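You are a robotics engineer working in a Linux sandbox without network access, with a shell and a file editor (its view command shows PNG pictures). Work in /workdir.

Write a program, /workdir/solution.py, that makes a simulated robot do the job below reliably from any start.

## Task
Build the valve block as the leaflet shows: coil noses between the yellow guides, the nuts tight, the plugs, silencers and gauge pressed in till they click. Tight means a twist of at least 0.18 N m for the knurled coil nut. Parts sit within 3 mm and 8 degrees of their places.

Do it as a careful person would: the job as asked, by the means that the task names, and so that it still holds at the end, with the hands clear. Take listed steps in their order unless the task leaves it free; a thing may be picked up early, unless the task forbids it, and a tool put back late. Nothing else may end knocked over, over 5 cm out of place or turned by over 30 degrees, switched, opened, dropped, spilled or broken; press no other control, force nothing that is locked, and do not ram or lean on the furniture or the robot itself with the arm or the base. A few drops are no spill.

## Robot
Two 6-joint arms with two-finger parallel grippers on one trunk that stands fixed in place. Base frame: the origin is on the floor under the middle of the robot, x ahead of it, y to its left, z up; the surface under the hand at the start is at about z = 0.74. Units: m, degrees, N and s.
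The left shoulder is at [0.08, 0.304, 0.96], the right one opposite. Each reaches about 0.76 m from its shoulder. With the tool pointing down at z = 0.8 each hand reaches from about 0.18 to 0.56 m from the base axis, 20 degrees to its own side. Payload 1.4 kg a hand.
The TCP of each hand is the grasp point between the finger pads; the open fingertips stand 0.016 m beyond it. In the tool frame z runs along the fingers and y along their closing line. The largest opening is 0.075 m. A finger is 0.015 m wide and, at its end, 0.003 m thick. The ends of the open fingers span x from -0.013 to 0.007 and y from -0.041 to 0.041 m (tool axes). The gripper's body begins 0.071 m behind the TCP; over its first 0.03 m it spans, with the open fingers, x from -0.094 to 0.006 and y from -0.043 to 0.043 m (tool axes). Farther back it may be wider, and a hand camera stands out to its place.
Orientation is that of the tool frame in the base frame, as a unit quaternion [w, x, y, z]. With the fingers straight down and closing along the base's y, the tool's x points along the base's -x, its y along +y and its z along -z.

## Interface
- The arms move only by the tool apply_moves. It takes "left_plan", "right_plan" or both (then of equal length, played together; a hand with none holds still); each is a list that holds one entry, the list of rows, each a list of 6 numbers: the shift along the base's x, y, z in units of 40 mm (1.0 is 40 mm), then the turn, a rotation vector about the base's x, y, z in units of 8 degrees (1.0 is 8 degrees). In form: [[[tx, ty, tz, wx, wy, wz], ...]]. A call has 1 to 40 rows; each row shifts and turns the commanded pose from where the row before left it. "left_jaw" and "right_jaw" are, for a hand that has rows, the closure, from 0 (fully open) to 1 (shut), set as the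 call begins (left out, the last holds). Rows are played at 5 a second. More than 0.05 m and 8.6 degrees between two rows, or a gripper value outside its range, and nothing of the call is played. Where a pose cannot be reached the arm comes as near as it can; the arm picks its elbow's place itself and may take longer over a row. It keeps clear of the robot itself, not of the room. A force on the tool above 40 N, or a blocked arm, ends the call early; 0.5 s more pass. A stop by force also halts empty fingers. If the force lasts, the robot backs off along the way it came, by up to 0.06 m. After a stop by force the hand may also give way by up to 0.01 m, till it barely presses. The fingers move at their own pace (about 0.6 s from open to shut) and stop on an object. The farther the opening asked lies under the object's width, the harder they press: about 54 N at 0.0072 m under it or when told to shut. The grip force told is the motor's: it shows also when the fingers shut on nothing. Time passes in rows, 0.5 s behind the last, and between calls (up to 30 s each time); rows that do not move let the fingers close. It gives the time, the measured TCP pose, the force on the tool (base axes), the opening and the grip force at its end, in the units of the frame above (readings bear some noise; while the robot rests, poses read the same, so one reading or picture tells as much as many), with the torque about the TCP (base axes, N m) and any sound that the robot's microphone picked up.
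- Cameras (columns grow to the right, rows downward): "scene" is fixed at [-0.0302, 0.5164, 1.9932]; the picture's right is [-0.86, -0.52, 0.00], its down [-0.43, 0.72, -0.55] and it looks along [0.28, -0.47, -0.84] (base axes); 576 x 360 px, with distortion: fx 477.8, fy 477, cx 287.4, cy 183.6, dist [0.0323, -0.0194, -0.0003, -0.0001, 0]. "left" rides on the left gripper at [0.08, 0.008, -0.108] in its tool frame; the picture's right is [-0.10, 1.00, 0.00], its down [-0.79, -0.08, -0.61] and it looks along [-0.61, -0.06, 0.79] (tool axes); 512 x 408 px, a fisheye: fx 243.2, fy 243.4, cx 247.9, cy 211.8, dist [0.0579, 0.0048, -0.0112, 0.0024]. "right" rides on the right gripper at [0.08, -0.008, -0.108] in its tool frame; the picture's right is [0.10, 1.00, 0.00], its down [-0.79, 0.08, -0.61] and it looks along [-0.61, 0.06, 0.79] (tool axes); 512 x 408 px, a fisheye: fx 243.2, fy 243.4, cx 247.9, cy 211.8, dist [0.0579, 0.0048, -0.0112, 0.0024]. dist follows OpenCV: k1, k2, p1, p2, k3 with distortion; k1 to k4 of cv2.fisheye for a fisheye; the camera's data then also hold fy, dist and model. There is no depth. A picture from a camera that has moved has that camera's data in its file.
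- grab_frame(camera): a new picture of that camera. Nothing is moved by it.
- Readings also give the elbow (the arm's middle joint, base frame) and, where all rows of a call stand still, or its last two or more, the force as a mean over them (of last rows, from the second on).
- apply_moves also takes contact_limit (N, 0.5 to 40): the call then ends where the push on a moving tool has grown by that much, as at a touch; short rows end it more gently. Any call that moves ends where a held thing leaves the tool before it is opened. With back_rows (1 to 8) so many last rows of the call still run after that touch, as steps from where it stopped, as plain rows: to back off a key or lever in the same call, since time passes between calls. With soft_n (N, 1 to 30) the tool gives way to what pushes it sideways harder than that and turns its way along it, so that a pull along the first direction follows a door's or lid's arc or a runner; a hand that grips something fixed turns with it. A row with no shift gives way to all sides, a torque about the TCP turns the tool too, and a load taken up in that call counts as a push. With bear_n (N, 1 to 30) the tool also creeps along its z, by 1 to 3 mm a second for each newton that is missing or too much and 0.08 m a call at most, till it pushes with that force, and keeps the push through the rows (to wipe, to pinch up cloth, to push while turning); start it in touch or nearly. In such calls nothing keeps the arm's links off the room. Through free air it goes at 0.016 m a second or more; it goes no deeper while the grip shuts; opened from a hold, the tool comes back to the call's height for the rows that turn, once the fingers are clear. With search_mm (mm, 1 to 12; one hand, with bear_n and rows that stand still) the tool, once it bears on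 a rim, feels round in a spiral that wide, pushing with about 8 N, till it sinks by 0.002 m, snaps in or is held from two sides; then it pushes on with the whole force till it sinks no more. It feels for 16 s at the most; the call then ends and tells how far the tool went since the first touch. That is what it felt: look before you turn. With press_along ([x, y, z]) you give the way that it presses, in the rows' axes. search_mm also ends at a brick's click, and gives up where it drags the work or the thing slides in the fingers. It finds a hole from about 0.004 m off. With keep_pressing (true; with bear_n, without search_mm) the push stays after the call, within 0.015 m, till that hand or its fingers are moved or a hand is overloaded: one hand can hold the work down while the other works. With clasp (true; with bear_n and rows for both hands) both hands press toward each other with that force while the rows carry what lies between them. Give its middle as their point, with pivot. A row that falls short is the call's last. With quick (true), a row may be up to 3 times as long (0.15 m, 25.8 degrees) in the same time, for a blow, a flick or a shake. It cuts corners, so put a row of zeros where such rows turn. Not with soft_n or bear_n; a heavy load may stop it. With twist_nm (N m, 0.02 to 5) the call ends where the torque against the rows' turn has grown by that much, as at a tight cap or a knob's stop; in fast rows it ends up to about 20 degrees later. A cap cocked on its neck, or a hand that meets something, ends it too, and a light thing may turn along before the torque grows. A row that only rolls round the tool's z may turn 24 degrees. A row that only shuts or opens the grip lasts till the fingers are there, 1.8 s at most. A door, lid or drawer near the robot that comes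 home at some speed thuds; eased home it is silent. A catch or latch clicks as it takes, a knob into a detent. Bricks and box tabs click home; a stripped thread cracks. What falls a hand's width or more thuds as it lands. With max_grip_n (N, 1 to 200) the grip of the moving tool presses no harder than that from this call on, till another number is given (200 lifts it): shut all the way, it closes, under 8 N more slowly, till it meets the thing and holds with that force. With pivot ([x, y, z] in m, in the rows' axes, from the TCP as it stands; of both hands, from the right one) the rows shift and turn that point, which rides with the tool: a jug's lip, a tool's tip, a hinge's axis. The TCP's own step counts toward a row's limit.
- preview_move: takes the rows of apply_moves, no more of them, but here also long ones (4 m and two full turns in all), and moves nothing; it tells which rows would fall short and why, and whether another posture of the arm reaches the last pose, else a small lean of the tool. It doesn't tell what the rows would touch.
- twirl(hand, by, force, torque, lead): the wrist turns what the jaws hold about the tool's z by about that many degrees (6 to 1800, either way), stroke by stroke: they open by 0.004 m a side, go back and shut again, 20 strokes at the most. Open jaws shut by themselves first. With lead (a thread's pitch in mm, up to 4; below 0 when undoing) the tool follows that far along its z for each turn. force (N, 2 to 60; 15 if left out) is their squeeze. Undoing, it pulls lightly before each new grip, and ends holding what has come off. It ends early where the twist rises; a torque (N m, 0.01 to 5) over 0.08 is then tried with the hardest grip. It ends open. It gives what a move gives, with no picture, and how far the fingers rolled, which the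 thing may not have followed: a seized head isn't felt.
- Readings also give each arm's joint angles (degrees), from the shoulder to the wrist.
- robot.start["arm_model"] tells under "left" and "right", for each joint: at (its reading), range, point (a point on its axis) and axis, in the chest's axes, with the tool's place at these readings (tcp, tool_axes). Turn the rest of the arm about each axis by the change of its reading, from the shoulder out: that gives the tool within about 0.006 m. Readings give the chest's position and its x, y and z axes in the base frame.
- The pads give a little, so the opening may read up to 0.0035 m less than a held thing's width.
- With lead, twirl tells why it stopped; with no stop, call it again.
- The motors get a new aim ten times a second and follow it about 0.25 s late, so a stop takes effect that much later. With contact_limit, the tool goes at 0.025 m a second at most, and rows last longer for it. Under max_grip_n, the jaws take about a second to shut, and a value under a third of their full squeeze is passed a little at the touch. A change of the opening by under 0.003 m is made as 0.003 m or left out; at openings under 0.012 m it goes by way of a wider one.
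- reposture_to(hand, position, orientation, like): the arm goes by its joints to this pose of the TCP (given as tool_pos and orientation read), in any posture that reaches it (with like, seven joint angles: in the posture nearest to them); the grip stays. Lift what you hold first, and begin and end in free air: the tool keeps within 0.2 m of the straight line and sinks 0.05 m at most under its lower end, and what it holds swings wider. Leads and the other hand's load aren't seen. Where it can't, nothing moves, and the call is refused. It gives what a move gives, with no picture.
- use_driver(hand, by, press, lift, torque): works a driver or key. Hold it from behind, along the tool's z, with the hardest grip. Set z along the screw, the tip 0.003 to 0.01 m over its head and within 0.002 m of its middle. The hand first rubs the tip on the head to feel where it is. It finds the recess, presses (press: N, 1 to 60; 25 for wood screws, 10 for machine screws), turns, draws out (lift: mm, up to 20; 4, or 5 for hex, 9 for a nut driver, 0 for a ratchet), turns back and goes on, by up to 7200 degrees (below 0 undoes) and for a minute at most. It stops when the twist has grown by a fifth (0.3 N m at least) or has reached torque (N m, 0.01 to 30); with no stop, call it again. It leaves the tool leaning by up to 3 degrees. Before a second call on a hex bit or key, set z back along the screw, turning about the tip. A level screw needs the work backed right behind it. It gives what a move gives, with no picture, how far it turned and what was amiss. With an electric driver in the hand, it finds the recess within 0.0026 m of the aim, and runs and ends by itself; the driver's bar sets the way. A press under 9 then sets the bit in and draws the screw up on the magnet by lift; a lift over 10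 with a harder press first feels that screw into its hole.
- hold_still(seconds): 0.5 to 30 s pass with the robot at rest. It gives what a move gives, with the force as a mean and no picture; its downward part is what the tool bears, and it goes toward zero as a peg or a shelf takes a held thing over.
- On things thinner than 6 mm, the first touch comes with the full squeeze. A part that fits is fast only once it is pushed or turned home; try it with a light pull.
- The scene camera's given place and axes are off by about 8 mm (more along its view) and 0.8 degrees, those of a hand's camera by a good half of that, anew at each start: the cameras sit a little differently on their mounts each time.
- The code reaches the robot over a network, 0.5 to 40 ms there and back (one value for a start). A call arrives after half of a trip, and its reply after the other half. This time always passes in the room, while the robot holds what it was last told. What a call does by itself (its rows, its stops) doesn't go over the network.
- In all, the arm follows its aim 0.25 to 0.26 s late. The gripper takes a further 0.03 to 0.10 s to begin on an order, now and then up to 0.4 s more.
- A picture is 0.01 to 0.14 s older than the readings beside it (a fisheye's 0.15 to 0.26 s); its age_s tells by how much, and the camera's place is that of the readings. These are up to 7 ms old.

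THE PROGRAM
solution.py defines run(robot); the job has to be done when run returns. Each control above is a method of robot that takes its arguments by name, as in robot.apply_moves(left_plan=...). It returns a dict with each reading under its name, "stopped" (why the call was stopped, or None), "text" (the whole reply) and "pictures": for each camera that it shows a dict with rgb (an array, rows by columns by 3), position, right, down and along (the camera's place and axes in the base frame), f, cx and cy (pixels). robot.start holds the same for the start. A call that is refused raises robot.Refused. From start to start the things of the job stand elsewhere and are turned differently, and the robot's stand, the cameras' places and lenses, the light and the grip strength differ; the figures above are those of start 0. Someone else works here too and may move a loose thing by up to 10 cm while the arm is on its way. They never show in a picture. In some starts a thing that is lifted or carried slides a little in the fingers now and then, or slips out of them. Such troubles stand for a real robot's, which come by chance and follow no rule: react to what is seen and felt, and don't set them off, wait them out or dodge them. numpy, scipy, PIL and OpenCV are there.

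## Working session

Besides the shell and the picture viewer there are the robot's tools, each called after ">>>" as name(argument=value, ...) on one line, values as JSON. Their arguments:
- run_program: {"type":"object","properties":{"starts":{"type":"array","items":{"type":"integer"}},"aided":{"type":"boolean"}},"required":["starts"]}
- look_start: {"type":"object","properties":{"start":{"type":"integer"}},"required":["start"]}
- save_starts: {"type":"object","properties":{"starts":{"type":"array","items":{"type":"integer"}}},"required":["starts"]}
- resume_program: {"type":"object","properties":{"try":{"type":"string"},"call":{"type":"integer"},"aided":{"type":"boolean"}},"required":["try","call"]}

Start 0 reads:
t: 0.0
left_tool_pos: [0.3103, 0.3687, 0.9728]
left_orientation: [-0.004, -0.001, 1.0, 0.008]
left_wrist_force: [0.2, 0.3, 0.4]
left_moment: [-0.02, 0.02, -0.01]
left_width: 0.075
left_grasp_force: 0.0
left_joint angles: [-12.6, 6.8, 0.0, 99.1, 74.3, 91.0, -12.5]
left_elbow: [0.11, 0.3109, 1.2218]
right_tool_pos: [0.1784, -0.5321, 0.9734]
right_orientation: [0.002, 0.0, 1.0, -0.008]
right_wrist_force: [-0.2, -0.9, -0.4]
right_moment: [-0.01, 0.02, -0.01]
right_width: 0.075
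right_grasp_force: 0.1
right_joint angles: [-54.8, 1.7, 0.0, 104.3, 73.1, 90.4, -54.8]
right_elbow: [0.076, -0.323, 1.224]
chest position: [0.0, 0.0002, 0.9601]
chest axes: [[1.0, 0.0, 0.0], [0.0, 1.0, 0.0], [0.0, 0.0, 1.0]]
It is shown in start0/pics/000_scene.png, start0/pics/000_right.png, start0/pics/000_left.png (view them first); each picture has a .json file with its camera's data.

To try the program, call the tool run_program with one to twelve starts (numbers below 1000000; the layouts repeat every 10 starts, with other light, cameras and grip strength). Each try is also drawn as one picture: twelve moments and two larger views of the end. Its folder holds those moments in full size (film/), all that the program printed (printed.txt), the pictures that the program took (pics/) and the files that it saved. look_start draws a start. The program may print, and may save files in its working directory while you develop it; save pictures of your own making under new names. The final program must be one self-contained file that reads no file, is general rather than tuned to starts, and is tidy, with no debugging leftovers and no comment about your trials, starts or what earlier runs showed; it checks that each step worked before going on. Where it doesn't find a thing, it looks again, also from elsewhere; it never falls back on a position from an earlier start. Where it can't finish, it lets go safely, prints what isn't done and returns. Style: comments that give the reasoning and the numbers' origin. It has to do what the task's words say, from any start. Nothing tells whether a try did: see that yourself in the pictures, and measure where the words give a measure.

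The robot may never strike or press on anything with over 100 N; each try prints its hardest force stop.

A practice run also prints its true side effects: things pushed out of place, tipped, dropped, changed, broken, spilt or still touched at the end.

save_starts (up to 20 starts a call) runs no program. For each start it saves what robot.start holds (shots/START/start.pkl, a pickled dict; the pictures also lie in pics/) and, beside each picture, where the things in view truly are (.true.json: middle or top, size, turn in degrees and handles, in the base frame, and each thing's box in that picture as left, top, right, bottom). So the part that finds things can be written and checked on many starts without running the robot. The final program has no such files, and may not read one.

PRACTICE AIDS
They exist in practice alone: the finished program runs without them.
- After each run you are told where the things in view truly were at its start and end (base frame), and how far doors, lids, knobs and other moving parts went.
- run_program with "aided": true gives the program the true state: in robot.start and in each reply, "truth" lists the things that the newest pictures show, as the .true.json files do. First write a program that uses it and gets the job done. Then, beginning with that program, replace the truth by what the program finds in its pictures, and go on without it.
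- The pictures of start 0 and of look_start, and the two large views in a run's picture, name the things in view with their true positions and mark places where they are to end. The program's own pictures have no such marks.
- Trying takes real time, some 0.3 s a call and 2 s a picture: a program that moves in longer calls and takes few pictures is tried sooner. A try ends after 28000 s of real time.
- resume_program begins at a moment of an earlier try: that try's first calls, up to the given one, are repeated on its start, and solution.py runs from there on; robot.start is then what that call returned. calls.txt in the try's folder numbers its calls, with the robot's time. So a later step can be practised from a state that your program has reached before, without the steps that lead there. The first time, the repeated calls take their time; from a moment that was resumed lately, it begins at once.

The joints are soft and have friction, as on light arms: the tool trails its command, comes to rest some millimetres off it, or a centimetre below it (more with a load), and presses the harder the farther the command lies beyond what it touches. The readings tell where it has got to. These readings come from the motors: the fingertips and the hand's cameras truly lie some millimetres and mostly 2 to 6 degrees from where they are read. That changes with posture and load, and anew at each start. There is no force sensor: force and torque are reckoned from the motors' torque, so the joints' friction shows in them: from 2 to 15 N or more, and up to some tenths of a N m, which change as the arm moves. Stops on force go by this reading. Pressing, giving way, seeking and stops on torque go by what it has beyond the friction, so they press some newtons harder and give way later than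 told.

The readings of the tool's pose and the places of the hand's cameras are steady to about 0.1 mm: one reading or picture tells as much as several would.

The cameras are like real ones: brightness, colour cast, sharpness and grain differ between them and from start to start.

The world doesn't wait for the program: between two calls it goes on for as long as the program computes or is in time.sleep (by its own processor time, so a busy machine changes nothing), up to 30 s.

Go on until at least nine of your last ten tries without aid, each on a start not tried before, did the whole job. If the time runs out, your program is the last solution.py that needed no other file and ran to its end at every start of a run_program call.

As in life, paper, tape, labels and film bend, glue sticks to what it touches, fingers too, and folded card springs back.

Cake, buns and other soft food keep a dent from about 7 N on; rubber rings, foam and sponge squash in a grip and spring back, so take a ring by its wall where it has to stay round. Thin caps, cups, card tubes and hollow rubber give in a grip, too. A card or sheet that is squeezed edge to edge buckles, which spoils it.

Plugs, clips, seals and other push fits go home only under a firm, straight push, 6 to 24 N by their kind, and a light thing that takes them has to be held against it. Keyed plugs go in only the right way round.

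```bash
cd /workdir; ls -laR . | head -50; cat start0/pics/*.json | head -150; nproc; free -g; python3 -c "import cv2, scipy, numpy; print(cv2.__version__, scipy.__version__, numpy.__version__)"
```

```text
.:
total 16
drwxr-xr-x  4 agent agent 4096 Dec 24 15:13 .
drwxr-xr-x 22 root  root  4096 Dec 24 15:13 ..
drwxr-xr-x  2 agent agent 4096 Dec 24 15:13 pics
drwxr-xr-x  3 agent agent 4096 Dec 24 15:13 start0

./pics:
total 8
drwxr-xr-x 2 agent agent 4096 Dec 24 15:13 .
drwxr-xr-x 4 agent agent 4096 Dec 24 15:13 ..

./start0:
total 12
drwxr-xr-x 3 agent agent 4096 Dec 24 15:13 .
drwxr-xr-x 4 agent agent 4096 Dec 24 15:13 ..
drwxr-xr-x 2 agent agent 4096 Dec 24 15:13 pics

./start0/pics:
total 828
drwxr-xr-x 2 agent agent   4096 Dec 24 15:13 .
drwxr-xr-x 3 agent agent   4096 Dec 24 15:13 ..
-rw-r--r-- 1 agent agent    274 Jan  1  1970 000_left.json
-rw-r--r-- 1 agent agent 277397 Jan  1  1970 000_left.png
-rw-r--r-- 1 agent agent    275 Jan  1  1970 000_right.json
-rw-r--r-- 1 agent agent 251999 Jan  1  1970 000_right.png
-rw-r--r-- 1 agent agent    280 Jan  1  1970 000_scene.json
-rw-r--r-- 1 agent agent 294804 Jan  1  1970 000_scene.png
{"position": [0.2312, 0.3748, 1.0812], "right": [0.0948, 0.9953, 0.0154], "down": [0.793, -0.0849, 0.6032], "along": [0.6018, -0.0451, -0.7974], "f": 243.2, "cx": 247.9, "cy": 211.8, "fy": 243.4, "dist": [0.0579, 0.0048, -0.0112, 0.0024], "model": "fisheye", "age_s": 0.221}{"position": [0.0979, -0.5395, 1.0797], "right": [-0.098, 0.9951, -0.0154], "down": [0.7855, 0.0868, 0.6128], "along": [0.6112, 0.0479, -0.7901], "f": 243.2, "cx": 247.9, "cy": 211.8, "fy": 243.4, "dist": [0.0579, 0.0048, -0.0112, 0.0024], "model": "fisheye", "age_s": 0.217}{"position": [-0.0302, 0.5164, 1.9932], "right": [-0.8557, -0.5174, 0.0], "down": [-0.4334, 0.7168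, -0.5462], "along": [0.2826, -0.4674, -0.8376], "f": 477.8, "cx": 287.4, "cy": 183.6, "fy": 477.0, "dist": [0.0323, -0.0194, -0.0003, -0.0001, 0], "model": "radial", "age_s": 0.102}2
               total        used        free      shared  buff/cache   available
Mem:               3           0           3           0           0           3
Swap:              0           0           0
4.12.0 1.16.1 2.3.5
```

View /workdir/start0/pics/000_scene.png

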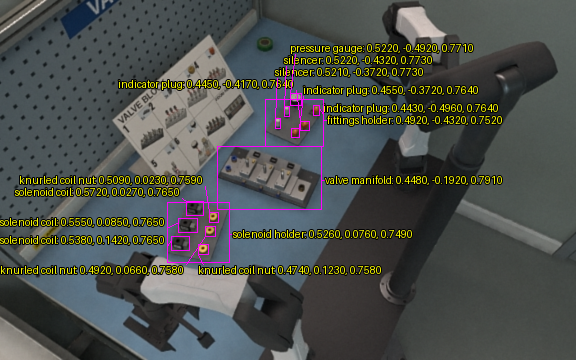

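View /workdir/start0/pics/000_left.png

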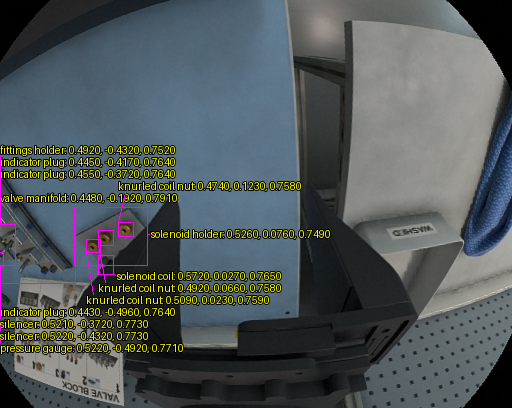

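View /workdir/start0/pics/000_right.png

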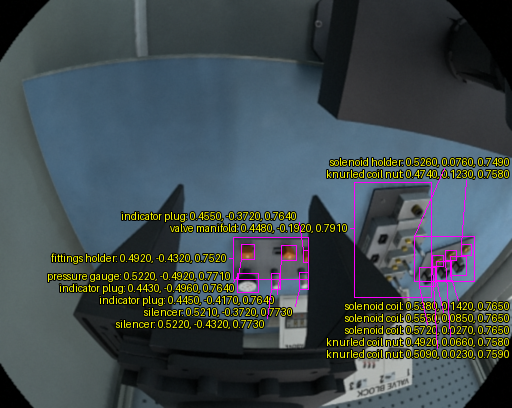

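>>> save_starts(starts=[0,1,2,3,4,5,6,7,8,9,10,11,12,13,14,15,16,17,18,19])

```text
shots/0: start.pkl, pics/000_scene.true.json, pics/000_right.true.json, pics/000_left.true.json
shots/1: start.pkl, pics/000_scene.true.json, pics/000_right.true.json, pics/000_left.true.json
shots/2: start.pkl, pics/000_scene.true.json, pics/000_right.true.json, pics/000_left.true.json
shots/3: start.pkl, pics/000_scene.true.json, pics/000_right.true.json, pics/000_left.true.json
shots/4: start.pkl, pics/000_scene.true.json, pics/000_right.true.json, pics/000_left.true.json
shots/5: start.pkl, pics/000_scene.true.json, pics/000_right.true.json, pics/000_left.true.json
shots/6: start.pkl, pics/000_scene.true.json, pics/000_right.true.json, pics/000_left.true.json
shots/7: start.pkl, pics/000_scene.true.json, pics/000_right.true.json, pics/000_left.true.json
shots/8: start.pkl, pics/000_scene.true.json, pics/000_right.true.json, pics/000_left.true.json
shots/9: start.pkl, pics/000_scene.true.json, pics/000_right.true.json, pics/000_left.true.json
shots/10: start.pkl, pics/000_scene.true.json, pics/000_right.true.json, pics/000_left.true.json
shots/11: start.pkl, pics/000_scene.true.json, pics/000_right.true.json, pics/000_left.true.json
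shots/12: start.pkl, pics/000_scene.true.json, pics/000_right.true.json, pics/000_left.true.json
shots/13: start.pkl, pics/000_scene.true.json, pics/000_right.true.json, pics/000_left.true.json
shots/14: start.pkl, pics/000_scene.true.json, pics/000_right.true.json, pics/000_left.true.json
shots/15: start.pkl, pics/000_scene.true.json, pics/000_right.true.json, pics/000_left.true.json
shots/16: start.pkl, pics/000_scene.true.json, pics/000_right.true.json, pics/000_left.true.json
shots/17: start.pkl, pics/000_scene.true.json, pics/000_right.true.json, pics/000_left.true.json
shots/18: start.pkl, pics/000_scene.true.json, pics/000_right.true.json, pics/000_left.true.json
shots/19: start.pkl, pics/000_scene.true.json, pics/000_right.true.json, pics/000_left.true.json
```

>>> look_start(start=1)

```text
t: 0.0
left_tool_pos: [0.239, 0.489, 0.9733]
left_orientation: [-0.002, -0.002, 1.0, 0.011]
left_wrist_force: [0.3, 1.2, -0.7]
left_moment: [0.04, 0.04, -0.04]
left_width: 0.075
left_grasp_force: 0.0
left_joint angles: [-39.6, 3.8, 0.0, 102.3, 73.3, 91.2, -39.4]
left_elbow: [0.089, 0.324, 1.2231]
right_tool_pos: [0.2801, -0.437, 0.9724]
right_orientation: [-0.001, 0.002, 1.0, -0.011]
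right_wrist_force: [0.0, 0.7, 0.3]
right_moment: [-0.04, 0.0, -0.04]
right_width: 0.075
right_grasp_force: 0.1
right_joint angles: [-26.7, 5.1, 0.0, 101.0, 73.5, 91.2, -26.6]
right_elbow: [0.0991, -0.3199, 1.2228]
chest position: [-0.0001, -0.0001, 0.9599]
chest axes: [[1.0, 0.0, 0.0], [0.0, 1.0, 0.0], [0.0, 0.0, 1.0]]
pictures: runs/002_start1/pics/000_scene.png, runs/002_start1/pics/000_right.png, runs/002_start1/pics/000_left.png
```

```bash
cd /workdir; ls shots/0 shots/0/pics; cat shots/0/pics/000_scene.true.json; echo; python3 -c "
import pickle
d=pickle.load(open('shots/0/start.pkl','rb'))
for k,v in d.items():
    if k=='pictures':
        for c,p in v.items(): print(c,{a:(b if a!='rgb' else b.shape) for a,b in p.items()})
    else: print(k,repr(v))
"; pip list 2>/dev/null
```

```text
shots/0:
pics
start.pkl

shots/0/pics:
000_left.json
000_left.png
000_left.true.json
000_right.json
000_right.png
000_right.true.json
000_scene.json
000_scene.png
000_scene.true.json
{"time_s": 0.0, "things": [{"name": "valve manifold", "centre": [0.448, -0.192, 0.791], "size": [0.3, 0.132, 0.102], "yaw": 7.0, "tilt": 0, "foot_top_z": [0.74, 0.842], "box": [217, 146, 321, 209]}, {"name": "solenoid coil", "centre": [0.538, 0.142, 0.765], "size": [0.024, 0.042, 0.03], "yaw": -73.0, "tilt": 0, "foot_top_z": [0.75, 0.78], "box": [171, 236, 189, 250]}, {"name": "solenoid coil", "centre": [0.555, 0.085, 0.765], "size": [0.024, 0.042, 0.03], "yaw": -73.0, "tilt": 0, "foot_top_z": [0.75, 0.78], "box": [178, 218, 197, 232]}, {"name": "solenoid coil", "centre": [0.572, 0.027, 0.765], "size": [0.024, 0.042, 0.03], "yaw": -73.0, "tilt": 0, "foot_top_z": [0.75, 0.78], "box": [186, 201, 203, 215]}, {"name": "knurled coil nut", "centre": [0.474, 0.123, 0.758], "size": [0.026, 0.026, 0.016], "yaw":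 -73.0, "tilt": 0, "foot_top_z": [0.75, 0.766], "box": [198, 244, 208, 254]}, {"name": "knurled coil nut", "centre": [0.492, 0.066, 0.758], "size": [0.026, 0.026, 0.016], "yaw": -73.0, "tilt": 0, "foot_top_z": [0.75, 0.766], "box": [205, 226, 215, 236]}, {"name": "knurled coil nut", "centre": [0.509, 0.023, 0.759], "size": [0.026, 0.026, 0.016], "yaw": 107.0, "tilt": 6, "foot_top_z": [0.749, 0.768], "box": [209, 212, 218, 222]}, {"name": "indicator plug", "centre": [0.455, -0.372, 0.764], "size": [0.022, 0.016, 0.028], "yaw": -90.0, "tilt": 0, "foot_top_z": [0.75, 0.778], "box": [291, 128, 299, 137]}, {"name": "indicator plug", "centre": [0.445, -0.417, 0.764], "size": [0.022, 0.016, 0.028], "yaw": -118.0, "tilt": 0, "foot_top_z": [0.75, 0.778], "box": [300, 121, 309, 130]}, {"name": "indicator plug", "centre": [0.443, -0.496, 0.764], "size": [0.022, 0.016, 0.028], "yaw": 96.0, "tilt": 0, "foot_top_z": [0.75, 0.778], "box": [313, 105, 319, 115]}, {"name": "silencer", "centre": [0.521, -0.372, 0.773], "size": [0.016, 0.016, 0.046], "yaw": -90.0, "tilt": 0, "foot_top_z": [0.75, 0.796], "box": [275, 118, 280, 128]}, {"name": "silencer", "centre": [0.522, -0.432, 0.773], "size": [0.016, 0.016, 0.046], "yaw": -90.0, "tilt": 0, "foot_top_z": [0.75, 0.796], "box": [284, 106, 289, 116]}, {"name": "pressure gauge", "centre": [0.522, -0.492, 0.771], "size": [0.04, 0.04, 0.042], "yaw": -90.0, "tilt": 0, "foot_top_z": [0.75, 0.792], "box": [290, 93, 301, 105]}, {"name": "fittings holder", "centre": [0.492, -0.432, 0.752], "size": [0.176, 0.128, 0.024], "yaw": -90.0, "tilt": 0, "foot_top_z": [0.74, 0.763], "box": [265, 99, 323, 146]}, {"name": "solenoid holder", "centre": [0.526, 0.076, 0.749], "size": [0.176, 0.128, 0.018], "yaw": -73.0, "tilt": 0, "foot_top_z": [0.74, 0.758], "box":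 [167, 202, 229, 262]}]}
stopped None
text 't: 0.0\nleft_tool_pos: [0.3103, 0.3687, 0.9728]\nleft_orientation: [-0.004, -0.001, 1.0, 0.008]\nleft_wrist_force: [0.2, 0.3, 0.4]\nleft_moment: [-0.02, 0.02, -0.01]\nleft_width: 0.075\nleft_grasp_force: 0.0\nleft_joint angles: [-12.6, 6.8, 0.0, 99.1, 74.3, 91.0, -12.5]\nleft_elbow: [0.11, 0.3109, 1.2218]\nright_tool_pos: [0.1784, -0.5321, 0.9734]\nright_orientation: [0.002, 0.0, 1.0, -0.008]\nright_wrist_force: [-0.2, -0.9, -0.4]\nright_moment: [-0.01, 0.02, -0.01]\nright_width: 0.075\nright_grasp_force: 0.1\nright_joint angles: [-54.8, 1.7, 0.0, 104.3, 73.1, 90.4, -54.8]\nright_elbow: [0.076, -0.323, 1.224]\nchest position: [0.0, 0.0002, 0.9601]\nchest axes: [[1.0, 0.0, 0.0], [0.0, 1.0, 0.0], [0.0, 0.0, 1.0]]'
t 0.0
left_tool_pos [0.3103, 0.3687, 0.9728]
left_orientation [-0.004, -0.001, 1.0, 0.008]
left_wrist_force [0.2, 0.3, 0.4]
left_moment [-0.02, 0.02, -0.01]
left_width 0.075
left_grasp_force 0.0
left_joint angles [-12.6, 6.8, 0.0, 99.1, 74.3, 91.0, -12.5]
left_elbow [0.11, 0.3109, 1.2218]
right_tool_pos [0.1784, -0.5321, 0.9734]
right_orientation [0.002, 0.0, 1.0, -0.008]
right_wrist_force [-0.2, -0.9, -0.4]
right_moment [-0.01, 0.02, -0.01]
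right_width 0.075
right_grasp_force 0.1
right_joint angles [-54.8, 1.7, 0.0, 104.3, 73.1, 90.4, -54.8]
right_elbow [0.076, -0.323, 1.224]
chest position [0.0, 0.0002, 0.9601]
chest axes [[1.0, 0.0, 0.0], [0.0, 1.0, 0.0], [0.0, 0.0, 1.0]]
scene {'position': array([-0.0302,  0.5164,  1.9932]), 'right': array([-0.8557, -0.5174,  0.    ]), 'down': array([-0.4334,  0.7168, -0.5462]), 'along': array([ 0.2826, -0.4674, -0.8376]), 'f': 477.8, 'cx': 287.4, 'cy': 183.6, 'fy': 477.0, 'dist': array([ 0.0323, -0.0194, -0.0003, -0.0001,  0.    ]), 'model': 'radial', 'age_s': 0.102, 'rgb': (360, 576, 3)}
right {'position': array([ 0.0979, -0.5395,  1.0797]), 'right': array([-0.098 ,  0.9951, -0.0154]), 'down': array([0.7855, 0.0868, 0.6128]), 'along': array([ 0.6112,  0.0479, -0.7901]), 'f': 243.2, 'cx': 247.9, 'cy': 211.8, 'fy': 243.4, 'dist': array([ 0.0579,  0.0048, -0.0112,  0.0024]), 'model': 'fisheye', 'age_s': 0.217, 'rgb': (408, 512, 3)}
left {'position': array([0.2312, 0.3748, 1.0812]), 'right': array([0.0948, 0.9953, 0.0154]), 'down': array([ 0.793 , -0.0849,  0.6032]), 'along': array([ 0.6018, -0.0451, -0.7974]), 'f': 243.2, 'cx': 247.9, 'cy': 211.8, 'fy': 243.4, 'dist': array([ 0.0579,  0.0048, -0.0112,  0.0024]), 'model': 'fisheye', 'age_s': 0.221, 'rgb': (408, 512, 3)}
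arm_model {'left': {'at': [-12.61, 6.81, 0.0, 99.13, 74.35, 91.01, -12.53], 'range': [[-148.0, 173.0], [-88.0, 118.0], [0.0, 0.0], [2.0, 175.0], [-88.0, 88.0], [2.0, 178.0], [-118.0, 118.0]], 'point': [[0.06, 0.3, -0.0409], [0.0795, 0.3043, 0.0], [0.0795, 0.3043, 0.0], [0.1101, 0.3112, 0.2621], [0.356, 0.3662, 0.2525], [0.3942, 0.3748, 0.1784], [0.3554, 0.3667, 0.1433]], 'axis': [[0.0, 0.0, -1.0], [-0.2183, 0.9759, 0.0], [0.0, 0.0, 0.0], [-0.2183, 0.9759, 0.0], [-0.2183, 0.9759, 0.0], [0.9759, 0.2183, -0.005], [0.0087, -0.0161, 0.9998]], 'slides': [False, False, False, False, False, False, False], 'tcp': [0.3102, 0.3687, 0.0127], 'tool_axes': [[-1.0, -0.0013, 0.0087], [-0.0012, 0.9999, 0.0161], [-0.0087, 0.0161, -0.9998]]}, 'right': {'at': [-54.82, 1.71, 0.0, 104.32, 73.14, 90.35, -54.79], 'range': [[-148.0, 173.0], [-88.0, 118.0], [0.0, 0.0], [2.0, 175.0], [-88.0, 88.0], [2.0, 178.0], [-118.0, 118.0]], 'point': [[0.06, -0.3, -0.0409], [0.0715, -0.3163, 0.0], [0.0715, -0.3163, 0.0], [0.0761, -0.3228, 0.2639], [0.2213, -0.5288, 0.2539], [0.2446, -0.5619, 0.1804], [0.222, -0.5302, 0.1446]], 'axis': [[0.0, 0.0, 1.0], [0.8173, 0.5761, 0.0], [0.0, 0.0, 0.0], [0.8173, 0.5761, 0.0], [0.8173, 0.5761, 0.0], [-0.5761, 0.8173, -0.0143], [0.0032, -0.0153, -0.9999]], 'slides': [False, False, False, False, False, False, False], 'tcp': [0.1784, -0.5322, 0.0135], 'tool_axes': [[-1.0, 0.0005, -0.0032], [0.0005, 0.9999, -0.0153], [0.0032, -0.0153, -0.9999]]}}
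```

View /workdir/runs/002_start1/pics/000_scene.png

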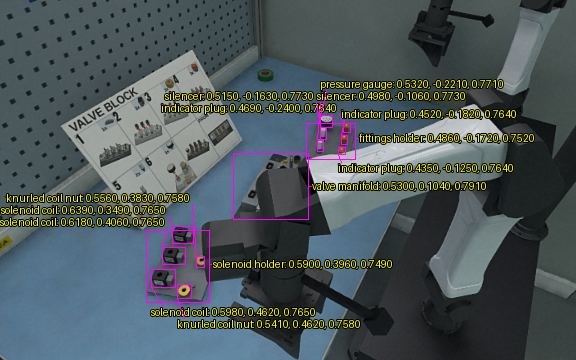

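```bash
cd /workdir; mkdir -p dev; cat > dev/lay.py <<'E'
import json,glob,pickle,numpy as np,cv2
for s in range(20):
    th={}
    for c in ['scene','left','right']:
        for t in json.load(open(f'shots/{s}/pics/000_{c}.true.json'))['things']:
            th[(t['name'],tuple(t['centre']))]=t
    d=pickle.load(open(f'shots/{s}/start.pkl','rb'))
    print('start',s,d['left_tool_pos'],d['right_tool_pos'],d['pictures']['scene']['position'],d['pictures']['scene']['f'],d['pictures']['left']['f'],d['pictures']['right']['f'], d['chest position'])
    for k in sorted(th):
        t=th[k]
        if s<10 or 'mani' in t['name']: print('   ',t['name'],t['centre'],t['size'],t['yaw'],t['tilt'],t['foot_top_z'])
ims=[pickle.load(open(f'shots/{s}/start.pkl','rb'))['pictures']['scene']['rgb'] for s in range(12)]
M=np.vstack([np.hstack(ims[i*3:i*3+3]) for i in range(4)])
cv2.imwrite('dev/m.png',M[:,:,::-1])
E
python3 dev/lay.py
```

```text
start 0 [0.3103, 0.3687, 0.9728] [0.1784, -0.5321, 0.9734] [-0.0302  0.5164  1.9932] 477.8 243.2 243.2 [0.0, 0.0002, 0.9601]
    fittings holder [0.492, -0.432, 0.752] [0.176, 0.128, 0.024] -90.0 0 [0.74, 0.763]
    indicator plug [0.443, -0.496, 0.764] [0.022, 0.016, 0.028] 96.0 0 [0.75, 0.778]
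    indicator plug [0.445, -0.417, 0.764] [0.022, 0.016, 0.028] -118.0 0 [0.75, 0.778]
    indicator plug [0.455, -0.372, 0.764] [0.022, 0.016, 0.028] -90.0 0 [0.75, 0.778]
    knurled coil nut [0.474, 0.123, 0.758] [0.026, 0.026, 0.016] -73.0 0 [0.75, 0.766]
    knurled coil nut [0.492, 0.066, 0.758] [0.026, 0.026, 0.016] -73.0 0 [0.75, 0.766]
    knurled coil nut [0.509, 0.023, 0.759] [0.026, 0.026, 0.016] 107.0 6 [0.749, 0.768]
    pressure gauge [0.522, -0.492, 0.771] [0.04, 0.04, 0.042] -90.0 0 [0.75, 0.792]
    silencer [0.521, -0.372, 0.773] [0.016, 0.016, 0.046] -90.0 0 [0.75, 0.796]
    silencer [0.522, -0.432, 0.773] [0.016, 0.016, 0.046] -90.0 0 [0.75, 0.796]
    solenoid coil [0.538, 0.142, 0.765] [0.024, 0.042, 0.03] -73.0 0 [0.75, 0.78]
    solenoid coil [0.555, 0.085, 0.765] [0.024, 0.042, 0.03] -73.0 0 [0.75, 0.78]
    solenoid coil [0.572, 0.027, 0.765] [0.024, 0.042, 0.03] -73.0 0 [0.75, 0.78]
    solenoid holder [0.526, 0.076, 0.749] [0.176, 0.128, 0.018] -73.0 0 [0.74, 0.758]
    valve manifold [0.448, -0.192, 0.791] [0.3, 0.132, 0.102] 7.0 0 [0.74, 0.842]
start 1 [0.239, 0.489, 0.9733] [0.2801, -0.437, 0.9724] [0.1431 0.7152 1.5226] 385.0 243.2 243.2 [-0.0001, -0.0001, 0.9599]
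    fittings holder [0.486, -0.172, 0.752] [0.176, 0.128, 0.024] -74.0 0 [0.74, 0.763]
    indicator plug [0.435, -0.125, 0.764] [0.022, 0.016, 0.028] -74.0 0 [0.75, 0.778]
    indicator plug [0.452, -0.182, 0.764] [0.022, 0.016, 0.028] -74.0 0 [0.75, 0.778]
    indicator plug [0.469, -0.24, 0.764] [0.022, 0.016, 0.028] -74.0 0 [0.75, 0.778]
    knurled coil nut [0.541, 0.462, 0.758] [0.026, 0.026, 0.016] -47.0 0 [0.75, 0.766]
    knurled coil nut [0.556, 0.383, 0.758] [0.026, 0.026, 0.016] -70.0 0 [0.75, 0.766]
    knurled coil nut [0.577, 0.327, 0.758] [0.026, 0.026, 0.016] -70.0 0 [0.75, 0.766]
    pressure gauge [0.532, -0.221, 0.771] [0.04, 0.04, 0.042] -74.0 0 [0.75, 0.792]
    silencer [0.498, -0.106, 0.773] [0.016, 0.016, 0.046] -74.0 0 [0.75, 0.796]
    silencer [0.515, -0.163, 0.773] [0.016, 0.016, 0.046] -74.0 0 [0.75, 0.796]
    solenoid coil [0.598, 0.462, 0.765] [0.024, 0.042, 0.03] -70.0 0 [0.75, 0.78]
    solenoid coil [0.618, 0.406, 0.765] [0.024, 0.042, 0.03] -70.0 0 [0.75, 0.78]
    solenoid coil [0.639, 0.349, 0.765] [0.024, 0.042, 0.03] -70.0 0 [0.75, 0.78]
    solenoid holder [0.59, 0.396, 0.749] [0.176, 0.128, 0.018] -70.0 0 [0.74, 0.758]
    valve manifold [0.53, 0.104, 0.791] [0.3, 0.132, 0.102] 99.0 0 [0.74, 0.842]
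start 2 [0.3027, 0.3944, 0.9718] [0.2019, -0.5194, 0.9739] [-0.5723  0.8067  2.0035] 483.7 243.2 243.2 [-0.0001, 0.0001, 0.9601]
    fittings holder [0.477, -0.369, 0.752] [0.176, 0.128, 0.024] -80.0 0 [0.74, 0.763]
    indicator plug [0.432, -0.316, 0.764] [0.022, 0.016, 0.028] -80.0 0 [0.75, 0.778]
    indicator plug [0.442, -0.375, 0.764] [0.022, 0.016, 0.028] -80.0 0 [0.75, 0.778]
    indicator plug [0.452, -0.434, 0.764] [0.022, 0.016, 0.028] -80.0 0 [0.75, 0.778]
    knurled coil nut [0.393, 0.255, 0.758] [0.026, 0.026, 0.016] -66.0 0 [0.75, 0.766]
    knurled coil nut [0.403, 0.189, 0.758] [0.026, 0.026, 0.016] 56.0 0 [0.75, 0.766]
    knurled coil nut [0.425, 0.133, 0.758] [0.026, 0.026, 0.016] 112.0 0 [0.75, 0.766]
    pressure gauge [0.517, -0.423, 0.771] [0.04, 0.04, 0.042] -80.0 0 [0.75, 0.792]
    silencer [0.497, -0.305, 0.773] [0.016, 0.016, 0.046] -80.0 0 [0.75, 0.796]
    silencer [0.507, -0.364, 0.773] [0.016, 0.016, 0.046] -80.0 0 [0.75, 0.796]
    solenoid coil [0.453, 0.282, 0.765] [0.024, 0.042, 0.03] -66.0 0 [0.75, 0.78]
    solenoid coil [0.477, 0.227, 0.765] [0.024, 0.042, 0.03] -66.0 0 [0.75, 0.78]
    solenoid coil [0.502, 0.172, 0.765] [0.024, 0.042, 0.03] -66.0 0 [0.75, 0.78]
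    solenoid holder [0.45, 0.215, 0.749] [0.176, 0.128, 0.018] -66.0 0 [0.74, 0.758]
    valve manifold [0.439, -0.182, 0.791] [0.3, 0.132, 0.102] -2.0 0 [0.74, 0.842]
start 3 [0.2392, 0.4907, 0.9733] [0.2798, -0.4372, 0.9736] [0.136  0.4966 1.7016] 457.1 243.2 243.2 [-0.0001, -0.0, 0.9601]
    fittings holder [0.491, -0.177, 0.752] [0.176, 0.128, 0.024] -77.0 0 [0.74, 0.763]
    indicator plug [0.441, -0.204, 0.764] [0.022, 0.016, 0.028] 158.0 0 [0.75, 0.778]
    indicator plug [0.443, -0.126, 0.764] [0.022, 0.016, 0.028] -77.0 0 [0.75, 0.778]
    indicator plug [0.469, -0.243, 0.764] [0.022, 0.016, 0.028] -77.0 0 [0.75, 0.778]
    knurled coil nut [0.558, 0.344, 0.758] [0.026, 0.026, 0.016] -103.0 0 [0.75, 0.766]
    knurled coil nut [0.564, 0.447, 0.758] [0.026, 0.026, 0.016] -176.0 0 [0.75, 0.766]
    knurled coil nut [0.571, 0.403, 0.758] [0.026, 0.026, 0.016] -103.0 0 [0.75, 0.766]
    pressure gauge [0.534, -0.229, 0.771] [0.04, 0.04, 0.042] -77.0 0 [0.75, 0.792]
    silencer [0.507, -0.112, 0.773] [0.016, 0.016, 0.046] -77.0 0 [0.75, 0.796]
    silencer [0.521, -0.17, 0.773] [0.016, 0.016, 0.046] -77.0 0 [0.75, 0.796]
    solenoid coil [0.622, 0.329, 0.765] [0.024, 0.042, 0.03] -103.0 0 [0.75, 0.78]
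    solenoid coil [0.636, 0.388, 0.765] [0.024, 0.042, 0.03] -103.0 0 [0.75, 0.78]
    solenoid coil [0.649, 0.446, 0.765] [0.024, 0.042, 0.03] -103.0 0 [0.75, 0.78]
    solenoid holder [0.606, 0.395, 0.749] [0.176, 0.128, 0.018] -103.0 0 [0.74, 0.758]
    valve manifold [0.548, 0.109, 0.791] [0.3, 0.132, 0.102] 94.0 0 [0.74, 0.842]
start 4 [0.2762, 0.4454, 0.9792] [0.2472, -0.4831, 0.9739] [ 0.1406 -0.5164  1.6796] 483.7 243.2 243.2 [0.0001, -0.0001, 0.9601]
    fittings holder [0.588, -0.308, 0.752] [0.176, 0.128, 0.024] -99.0 0 [0.74, 0.763]
    indicator plug [0.543, -0.361, 0.764] [0.022, 0.016, 0.028] -99.0 0 [0.75, 0.778]
    indicator plug [0.552, -0.302, 0.764] [0.022, 0.016, 0.028] -99.0 0 [0.75, 0.778]
    indicator plug [0.561, -0.243, 0.764] [0.022, 0.016, 0.028] -99.0 0 [0.75, 0.778]
    knurled coil nut [0.435, 0.268, 0.758] [0.026, 0.026, 0.016] -122.0 0 [0.75, 0.766]
    knurled coil nut [0.448, 0.321, 0.758] [0.026, 0.026, 0.016] 79.0 0 [0.75, 0.766]
    knurled coil nut [0.499, 0.369, 0.758] [0.026, 0.026, 0.016] -122.0 0 [0.75, 0.766]
    pressure gauge [0.608, -0.372, 0.771] [0.04, 0.04, 0.042] -99.0 0 [0.75, 0.792]
    silencer [0.617, -0.313, 0.773] [0.016, 0.016, 0.046] -99.0 0 [0.75, 0.796]
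    silencer [0.627, -0.253, 0.773] [0.016, 0.016, 0.046] -99.0 0 [0.75, 0.796]
    solenoid coil [0.491, 0.233, 0.765] [0.024, 0.042, 0.03] -122.0 0 [0.75, 0.78]
    solenoid coil [0.523, 0.284, 0.765] [0.024, 0.042, 0.03] -122.0 0 [0.75, 0.78]
    solenoid coil [0.544, 0.328, 0.765] [0.024, 0.042, 0.03] -158.0 0 [0.75, 0.78]
    solenoid holder [0.498, 0.299, 0.749] [0.176, 0.128, 0.018] -122.0 0 [0.74, 0.758]
    valve manifold [0.546, -0.014, 0.791] [0.3, 0.132, 0.102] -127.0 0 [0.74, 0.842]
start 5 [0.2687, 0.4536, 0.9949] [0.2539, -0.4741, 0.9751] [0.2981 0.6647 1.5849] 396.4 243.2 243.2 [-0.0, 0.0, 0.9599]
    fittings holder [0.467, -0.285, 0.752] [0.176, 0.128, 0.024] -100.0 0 [0.74, 0.763]
    indicator plug [0.421, -0.338, 0.764] [0.022, 0.016, 0.028] -100.0 0 [0.75, 0.778]
    indicator plug [0.423, -0.259, 0.764] [0.022, 0.016, 0.028] 97.0 0 [0.75, 0.778]
    indicator plug [0.443, -0.22, 0.764] [0.022, 0.016, 0.028] -100.0 0 [0.75, 0.778]
    knurled coil nut [0.471, 0.344, 0.758] [0.026, 0.026, 0.016] -64.0 0 [0.75, 0.766]
    knurled coil nut [0.497, 0.29, 0.758] [0.026, 0.026, 0.016] -64.0 0 [0.75, 0.766]
    knurled coil nut [0.499, 0.243, 0.758] [0.026, 0.026, 0.016] 47.0 0 [0.75, 0.766]
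    pressure gauge [0.486, -0.35, 0.771] [0.04, 0.04, 0.042] -100.0 0 [0.75, 0.792]
    silencer [0.497, -0.291, 0.773] [0.016, 0.016, 0.046] -100.0 0 [0.75, 0.796]
    silencer [0.508, -0.232, 0.773] [0.016, 0.016, 0.046] -100.0 0 [0.75, 0.796]
    solenoid coil [0.531, 0.372, 0.765] [0.024, 0.042, 0.03] -64.0 0 [0.75, 0.78]
    solenoid coil [0.557, 0.318, 0.765] [0.024, 0.042, 0.03] -64.0 0 [0.75, 0.78]
    solenoid coil [0.583, 0.264, 0.765] [0.024, 0.042, 0.03] -64.0 0 [0.75, 0.78]
    solenoid holder [0.53, 0.305, 0.749] [0.176, 0.128, 0.018] -64.0 0 [0.74, 0.758]
    valve manifold [0.557, 0.02, 0.791] [0.3, 0.132, 0.102] -144.0 0 [0.74, 0.842]
start 6 [0.3059, 0.38, 0.9715] [0.3118, -0.331, 1.0196] [0.1002 1.461  1.5315] 483.7 243.2 243.2 [0.0001, 0.0, 0.96]
    fittings holder [0.461, -0.403, 0.752] [0.176, 0.128, 0.024] -89.0 0 [0.74, 0.763]
    indicator plug [0.425, -0.403, 0.764] [0.022, 0.016, 0.028] -89.0 0 [0.75, 0.778]
    indicator plug [0.426, -0.463, 0.764] [0.022, 0.016, 0.028] -89.0 0 [0.75, 0.778]
    indicator plug [0.442, -0.346, 0.764] [0.022, 0.016, 0.028] 161.0 0 [0.75, 0.778]
    knurled coil nut [0.514, 0.153, 0.759] [0.026, 0.026, 0.016] -87.0 4 [0.749, 0.768]
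    knurled coil nut [0.539, 0.087, 0.758] [0.026, 0.026, 0.016] -59.0 0 [0.75, 0.766]
    knurled coil nut [0.57, 0.035, 0.758] [0.026, 0.026, 0.016] -59.0 0 [0.75, 0.766]
    pressure gauge [0.492, -0.462, 0.771] [0.04, 0.04, 0.042] -89.0 0 [0.75, 0.792]
    silencer [0.489, -0.386, 0.773] [0.016, 0.016, 0.046] -47.0 0 [0.75, 0.796]
    silencer [0.489, -0.342, 0.773] [0.016, 0.016, 0.046] -89.0 0 [0.75, 0.796]
    solenoid coil [0.565, 0.172, 0.765] [0.024, 0.042, 0.03] -59.0 0 [0.75, 0.78]
    solenoid coil [0.586, 0.11, 0.765] [0.024, 0.042, 0.03] -116.0 0 [0.75, 0.78]
    solenoid coil [0.627, 0.069, 0.765] [0.024, 0.042, 0.03] -59.0 0 [0.75, 0.78]
    solenoid holder [0.57, 0.105, 0.749] [0.176, 0.128, 0.018] -59.0 0 [0.74, 0.758]
    valve manifold [0.454, -0.18, 0.791] [0.3, 0.132, 0.102] 157.0 0 [0.74, 0.842]
start 7 [0.231, 0.5014, 0.9964] [0.2865, -0.4247, 0.9735] [0.2868 0.6239 1.6828] 393.3 243.2 243.2 [0.0001, -0.0001, 0.9601]
    fittings holder [0.525, -0.147, 0.752] [0.176, 0.128, 0.024] -118.0 0 [0.74, 0.763]
    indicator plug [0.465, -0.183, 0.764] [0.022, 0.016, 0.028] -118.0 0 [0.75, 0.778]
    indicator plug [0.493, -0.13, 0.764] [0.022, 0.016, 0.028] -118.0 0 [0.75, 0.778]
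    indicator plug [0.522, -0.077, 0.764] [0.022, 0.016, 0.028] -118.0 0 [0.75, 0.778]
    knurled coil nut [0.49, 0.376, 0.758] [0.026, 0.026, 0.016] -114.0 0 [0.75, 0.766]
    knurled coil nut [0.514, 0.431, 0.758] [0.026, 0.026, 0.016] -114.0 0 [0.75, 0.766]
    knurled coil nut [0.523, 0.483, 0.758] [0.026, 0.026, 0.016] -18.0 3 [0.749, 0.767]
    pressure gauge [0.523, -0.214, 0.771] [0.04, 0.04, 0.042] -118.0 0 [0.75, 0.792]
    silencer [0.558, -0.177, 0.773] [0.016, 0.016, 0.046] -102.0 0 [0.75, 0.796]
    silencer [0.58, -0.109, 0.773] [0.016, 0.016, 0.046] -118.0 0 [0.75, 0.796]
    solenoid coil [0.55, 0.35, 0.765] [0.024, 0.042, 0.03] -114.0 0 [0.75, 0.78]
    solenoid coil [0.575, 0.404, 0.765] [0.024, 0.042, 0.03] -114.0 0 [0.75, 0.78]
    solenoid coil [0.599, 0.459, 0.765] [0.024, 0.042, 0.03] -114.0 0 [0.75, 0.78]
    solenoid holder [0.547, 0.417, 0.749] [0.176, 0.128, 0.018] -114.0 0 [0.74, 0.758]
    valve manifold [0.585, 0.125, 0.791] [0.3, 0.132, 0.102] -167.0 0 [0.74, 0.842]
start 8 [0.2721, -0.0101, 0.9757] [0.3286, -0.376, 0.9742] [0.0447 0.9611 1.2279] 483.7 243.2 243.2 [0.0002, -0.0001, 0.9601]
    fittings holder [0.413, -0.425, 0.752] [0.176, 0.128, 0.024] -79.0 0 [0.74, 0.763]
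    indicator plug [0.356, -0.417, 0.764] [0.022, 0.016, 0.028] 15.0 0 [0.75, 0.778]
    indicator plug [0.367, -0.372, 0.764] [0.022, 0.016, 0.028] -79.0 0 [0.75, 0.778]
    indicator plug [0.389, -0.49, 0.764] [0.022, 0.016, 0.028] -79.0 0 [0.75, 0.778]
    knurled coil nut [0.394, 0.113, 0.758] [0.026, 0.026, 0.016] -53.0 0 [0.75, 0.766]
    knurled coil nut [0.432, 0.052, 0.759] [0.026, 0.026, 0.016] 114.0 6 [0.749, 0.769]
    knurled coil nut [0.467, 0.018, 0.758] [0.026, 0.026, 0.016] -53.0 0 [0.75, 0.766]
    pressure gauge [0.454, -0.478, 0.771] [0.04, 0.04, 0.042] -79.0 0 [0.75, 0.792]
    silencer [0.432, -0.36, 0.773] [0.016, 0.016, 0.046] -79.0 0 [0.75, 0.796]
    silencer [0.443, -0.419, 0.773] [0.016, 0.016, 0.046] -79.0 0 [0.75, 0.796]
    solenoid coil [0.447, 0.153, 0.765] [0.024, 0.042, 0.03] -53.0 0 [0.75, 0.78]
    solenoid coil [0.483, 0.105, 0.765] [0.024, 0.042, 0.03] -53.0 0 [0.75, 0.78]
    solenoid coil [0.521, 0.036, 0.765] [0.024, 0.042, 0.03] 81.0 0 [0.75, 0.78]
    solenoid holder [0.459, 0.087, 0.749] [0.176, 0.128, 0.018] -53.0 0 [0.74, 0.758]
    valve manifold [0.404, -0.239, 0.791] [0.3, 0.132, 0.102] -179.0 0 [0.74, 0.842]
start 9 [0.3015, 0.3964, 0.9723] [0.2036, -0.5175, 0.9737] [0.1681 0.0225 1.8496] 378.0 243.2 243.2 [0.0001, 0.0001, 0.9599]
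    indicator plug [0.574, -0.394, 0.764] [0.022, 0.016, 0.028] -89.0 0 [0.75, 0.778]
    indicator plug [0.574, -0.334, 0.764] [0.022, 0.016, 0.028] -89.0 0 [0.75, 0.778]
    indicator plug [0.575, -0.454, 0.764] [0.022, 0.016, 0.028] -89.0 0 [0.75, 0.778]
    knurled coil nut [0.49, 0.112, 0.758] [0.026, 0.026, 0.016] 72.0 0 [0.75, 0.766]
    knurled coil nut [0.494, 0.156, 0.758] [0.026, 0.026, 0.016] -102.0 0 [0.75, 0.766]
    knurled coil nut [0.507, 0.214, 0.758] [0.026, 0.026, 0.016] -102.0 0 [0.75, 0.766]
    pressure gauge [0.641, -0.453, 0.771] [0.04, 0.04, 0.042] -89.0 0 [0.75, 0.792]
    silencer [0.64, -0.393, 0.773] [0.016, 0.016, 0.046] -89.0 0 [0.75, 0.796]
    silencer [0.64, -0.333, 0.773] [0.016, 0.016, 0.046] -89.0 0 [0.75, 0.796]
    solenoid coil [0.546, 0.083, 0.765] [0.024, 0.042, 0.03] -102.0 0 [0.75, 0.78]
    solenoid coil [0.559, 0.142, 0.765] [0.024, 0.042, 0.03] -102.0 0 [0.75, 0.78]
    solenoid coil [0.572, 0.2, 0.765] [0.024, 0.042, 0.03] -102.0 0 [0.75, 0.78]
    solenoid holder [0.529, 0.148, 0.749] [0.176, 0.128, 0.018] -102.0 0 [0.74, 0.758]
    valve manifold [0.5, -0.156, 0.791] [0.3, 0.132, 0.102] 158.0 0 [0.74, 0.842]
start 10 [0.3098, 0.3687, 0.9726] [0.2819, -0.3455, 1.0229] [0.1995 0.215  1.7736] 483.7 243.2 243.2 [0.0002, -0.0, 0.9601]
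    valve manifold [0.448, -0.192, 0.791] [0.3, 0.132, 0.102] 7.0 0 [0.74, 0.842]
start 11 [0.2412, 0.4882, 1.0108] [0.2829, -0.4372, 1.0234] [0.2935 0.7327 1.5719] 391.3 243.2 243.2 [-0.0002, 0.0, 0.96]
    valve manifold [0.53, 0.104, 0.791] [0.3, 0.132, 0.102] 99.0 0 [0.74, 0.842]
start 12 [0.3021, 0.3936, 0.972] [0.2013, -0.5195, 0.9996] [-0.3247  0.9122  2.1104] 483.7 243.2 243.2 [0.0, 0.0, 0.96]
    valve manifold [0.439, -0.182, 0.791] [0.3, 0.132, 0.102] -2.0 0 [0.74, 0.842]
start 13 [0.2399, 0.4921, 0.973] [0.279, -0.4365, 0.9734] [0.2494 0.7795 1.4907] 418.6 243.2 243.2 [0.0, 0.0002, 0.9601]
    valve manifold [0.548, 0.109, 0.791] [0.3, 0.132, 0.102] 94.0 0 [0.74, 0.842]
start 14 [0.308, 0.1198, 0.9785] [0.2496, -0.4813, 1.0179] [0.1758 0.6837 1.4316] 397.2 243.2 243.2 [-0.0002, 0.0002, 0.9601]
    valve manifold [0.546, -0.014, 0.791] [0.3, 0.132, 0.102] -127.0 0 [0.74, 0.842]
start 15 [0.2687, 0.4533, 1.0097] [0.2552, -0.4731, 0.9729] [0.2677 0.5525 1.6757] 395.8 243.2 243.2 [0.0001, -0.0, 0.9601]
    valve manifold [0.557, 0.02, 0.791] [0.3, 0.132, 0.102] -144.0 0 [0.74, 0.842]
start 16 [0.307, 0.3802, 0.9715] [0.1866, -0.5256, 0.9742] [0.2159 0.4555 1.708 ] 479.3 243.2 243.2 [0.0002, 0.0001, 0.9599]
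    valve manifold [0.454, -0.18, 0.791] [0.3, 0.132, 0.102] 157.0 0 [0.74, 0.842]
start 17 [0.2314, 0.5014, 0.9731] [0.2888, -0.4272, 0.9729] [0.1919 0.6112 1.6555] 414.1 243.2 243.2 [0.0, 0.0003, 0.96]
    valve manifold [0.585, 0.125, 0.791] [0.3, 0.132, 0.102] -167.0 0 [0.74, 0.842]
start 18 [0.272, -0.0187, 0.9757] [0.1599, -0.5405, 0.9744] [-0.1128  0.5006  1.7992] 483.7 243.2 243.2 [0.0, 0.0, 0.96]
    valve manifold [0.404, -0.239, 0.791] [0.3, 0.132, 0.102] -179.0 0 [0.74, 0.842]
start 19 [0.3003, 0.3936, 0.9725] [0.2923, -0.266, 0.9739] [0.2032 0.9759 1.6395] 483.7 243.2 243.2 [-0.0, 0.0003, 0.96]
    valve manifold [0.5, -0.156, 0.791] [0.3, 0.132, 0.102] 158.0 0 [0.74, 0.842]
```

View /workdir/dev/m.png

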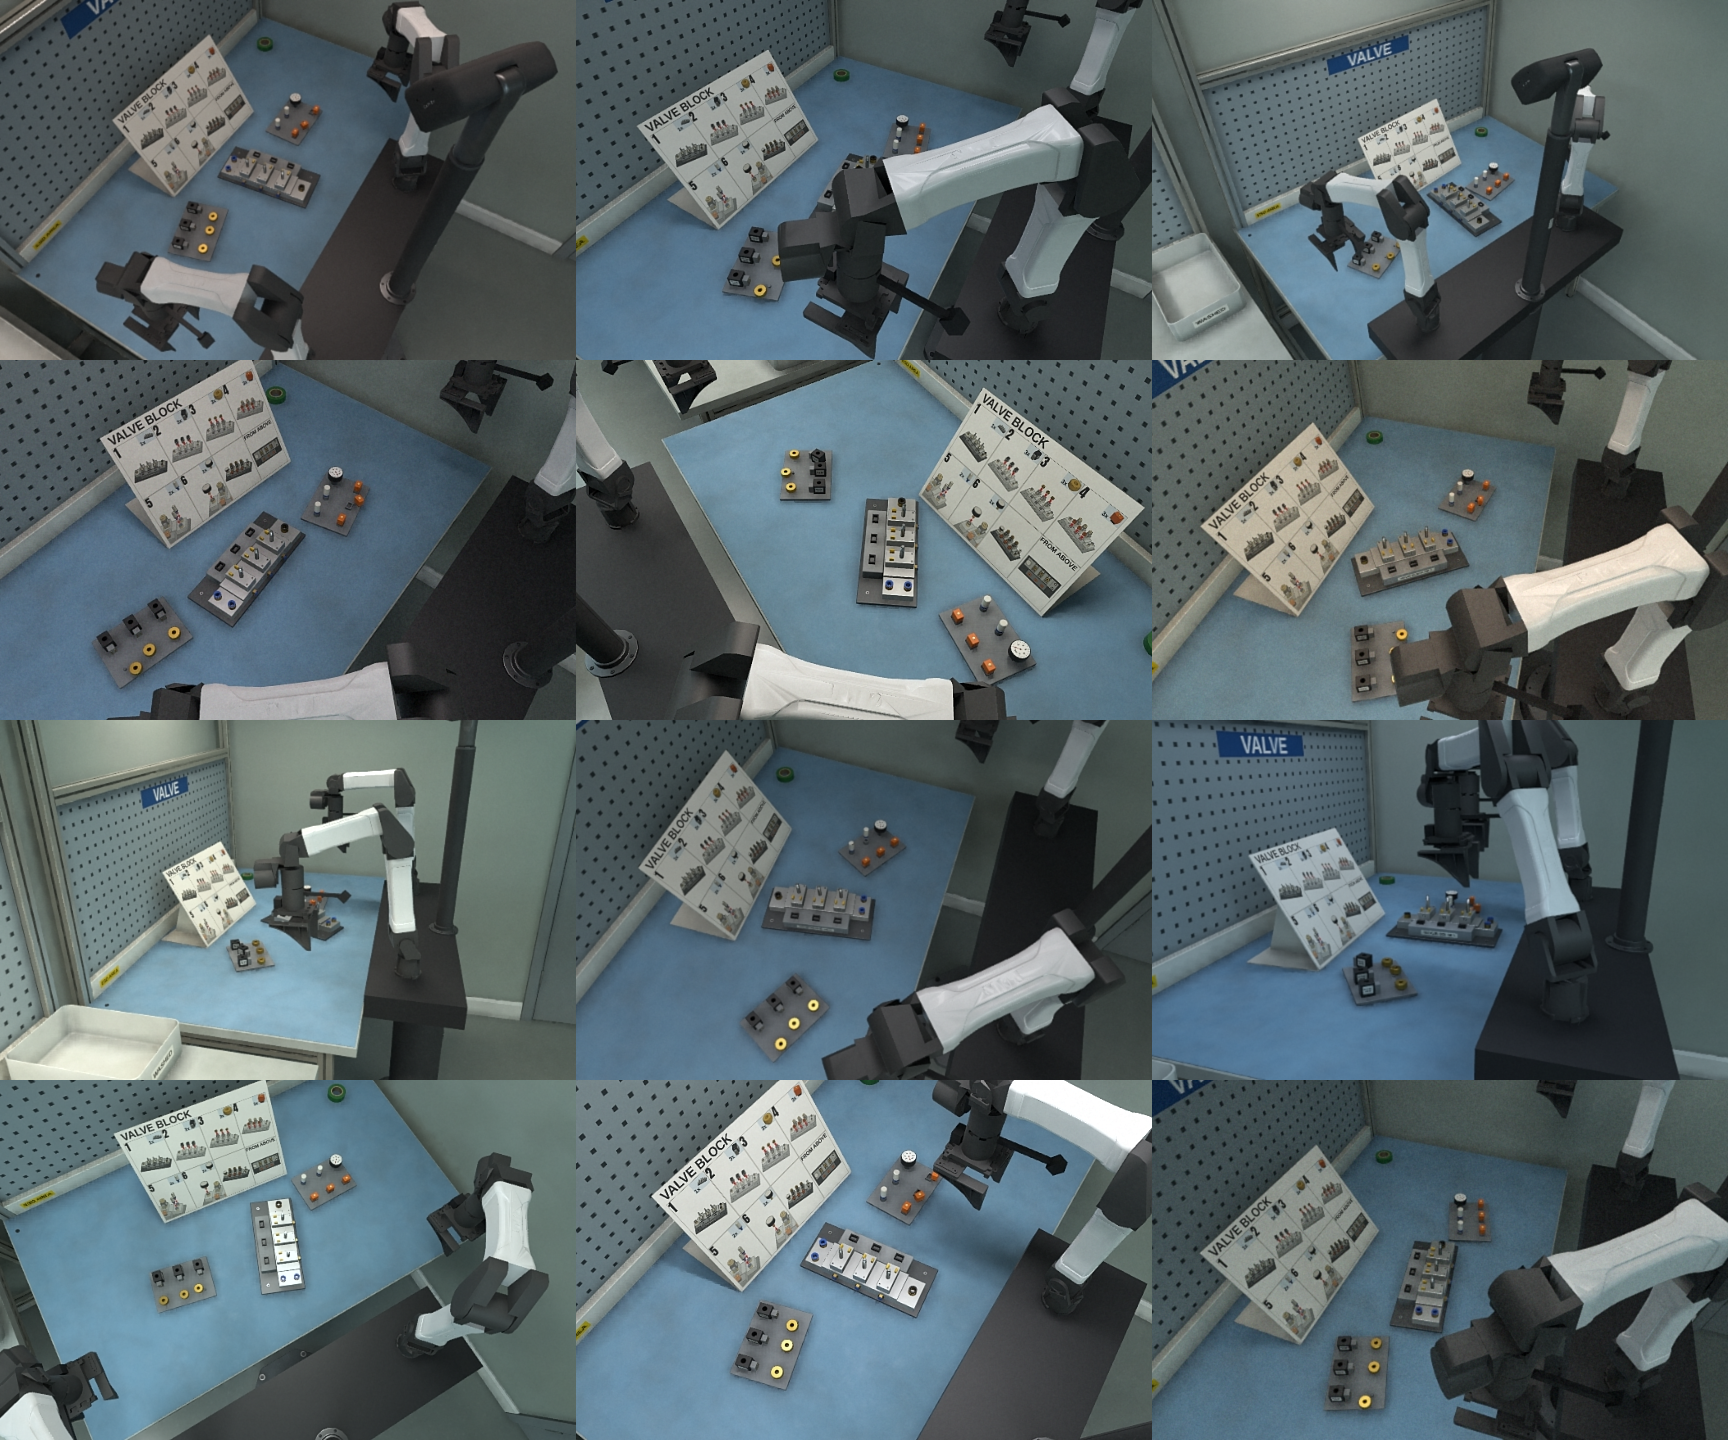

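```bash
cd /workdir; cat > dev/z.py <<'E'
import sys,cv2
f,x0,y0,x1,y1,k=sys.argv[1],*map(int,sys.argv[2:7])
im=cv2.imread(f)[y0:y1,x0:x1]
cv2.imwrite(sys.argv[7] if len(sys.argv)>7 else 'dev/z.png',cv2.resize(im,None,fx=k,fy=k,interpolation=cv2.INTER_CUBIC))
E
python3 dev/z.py shots/4/pics/000_scene.png 180 20 576 360 4; python3 dev/z.py shots/10/pics/000_scene.png 70 0 400 320 4 dev/z2.png
```

```text
(no output)
```

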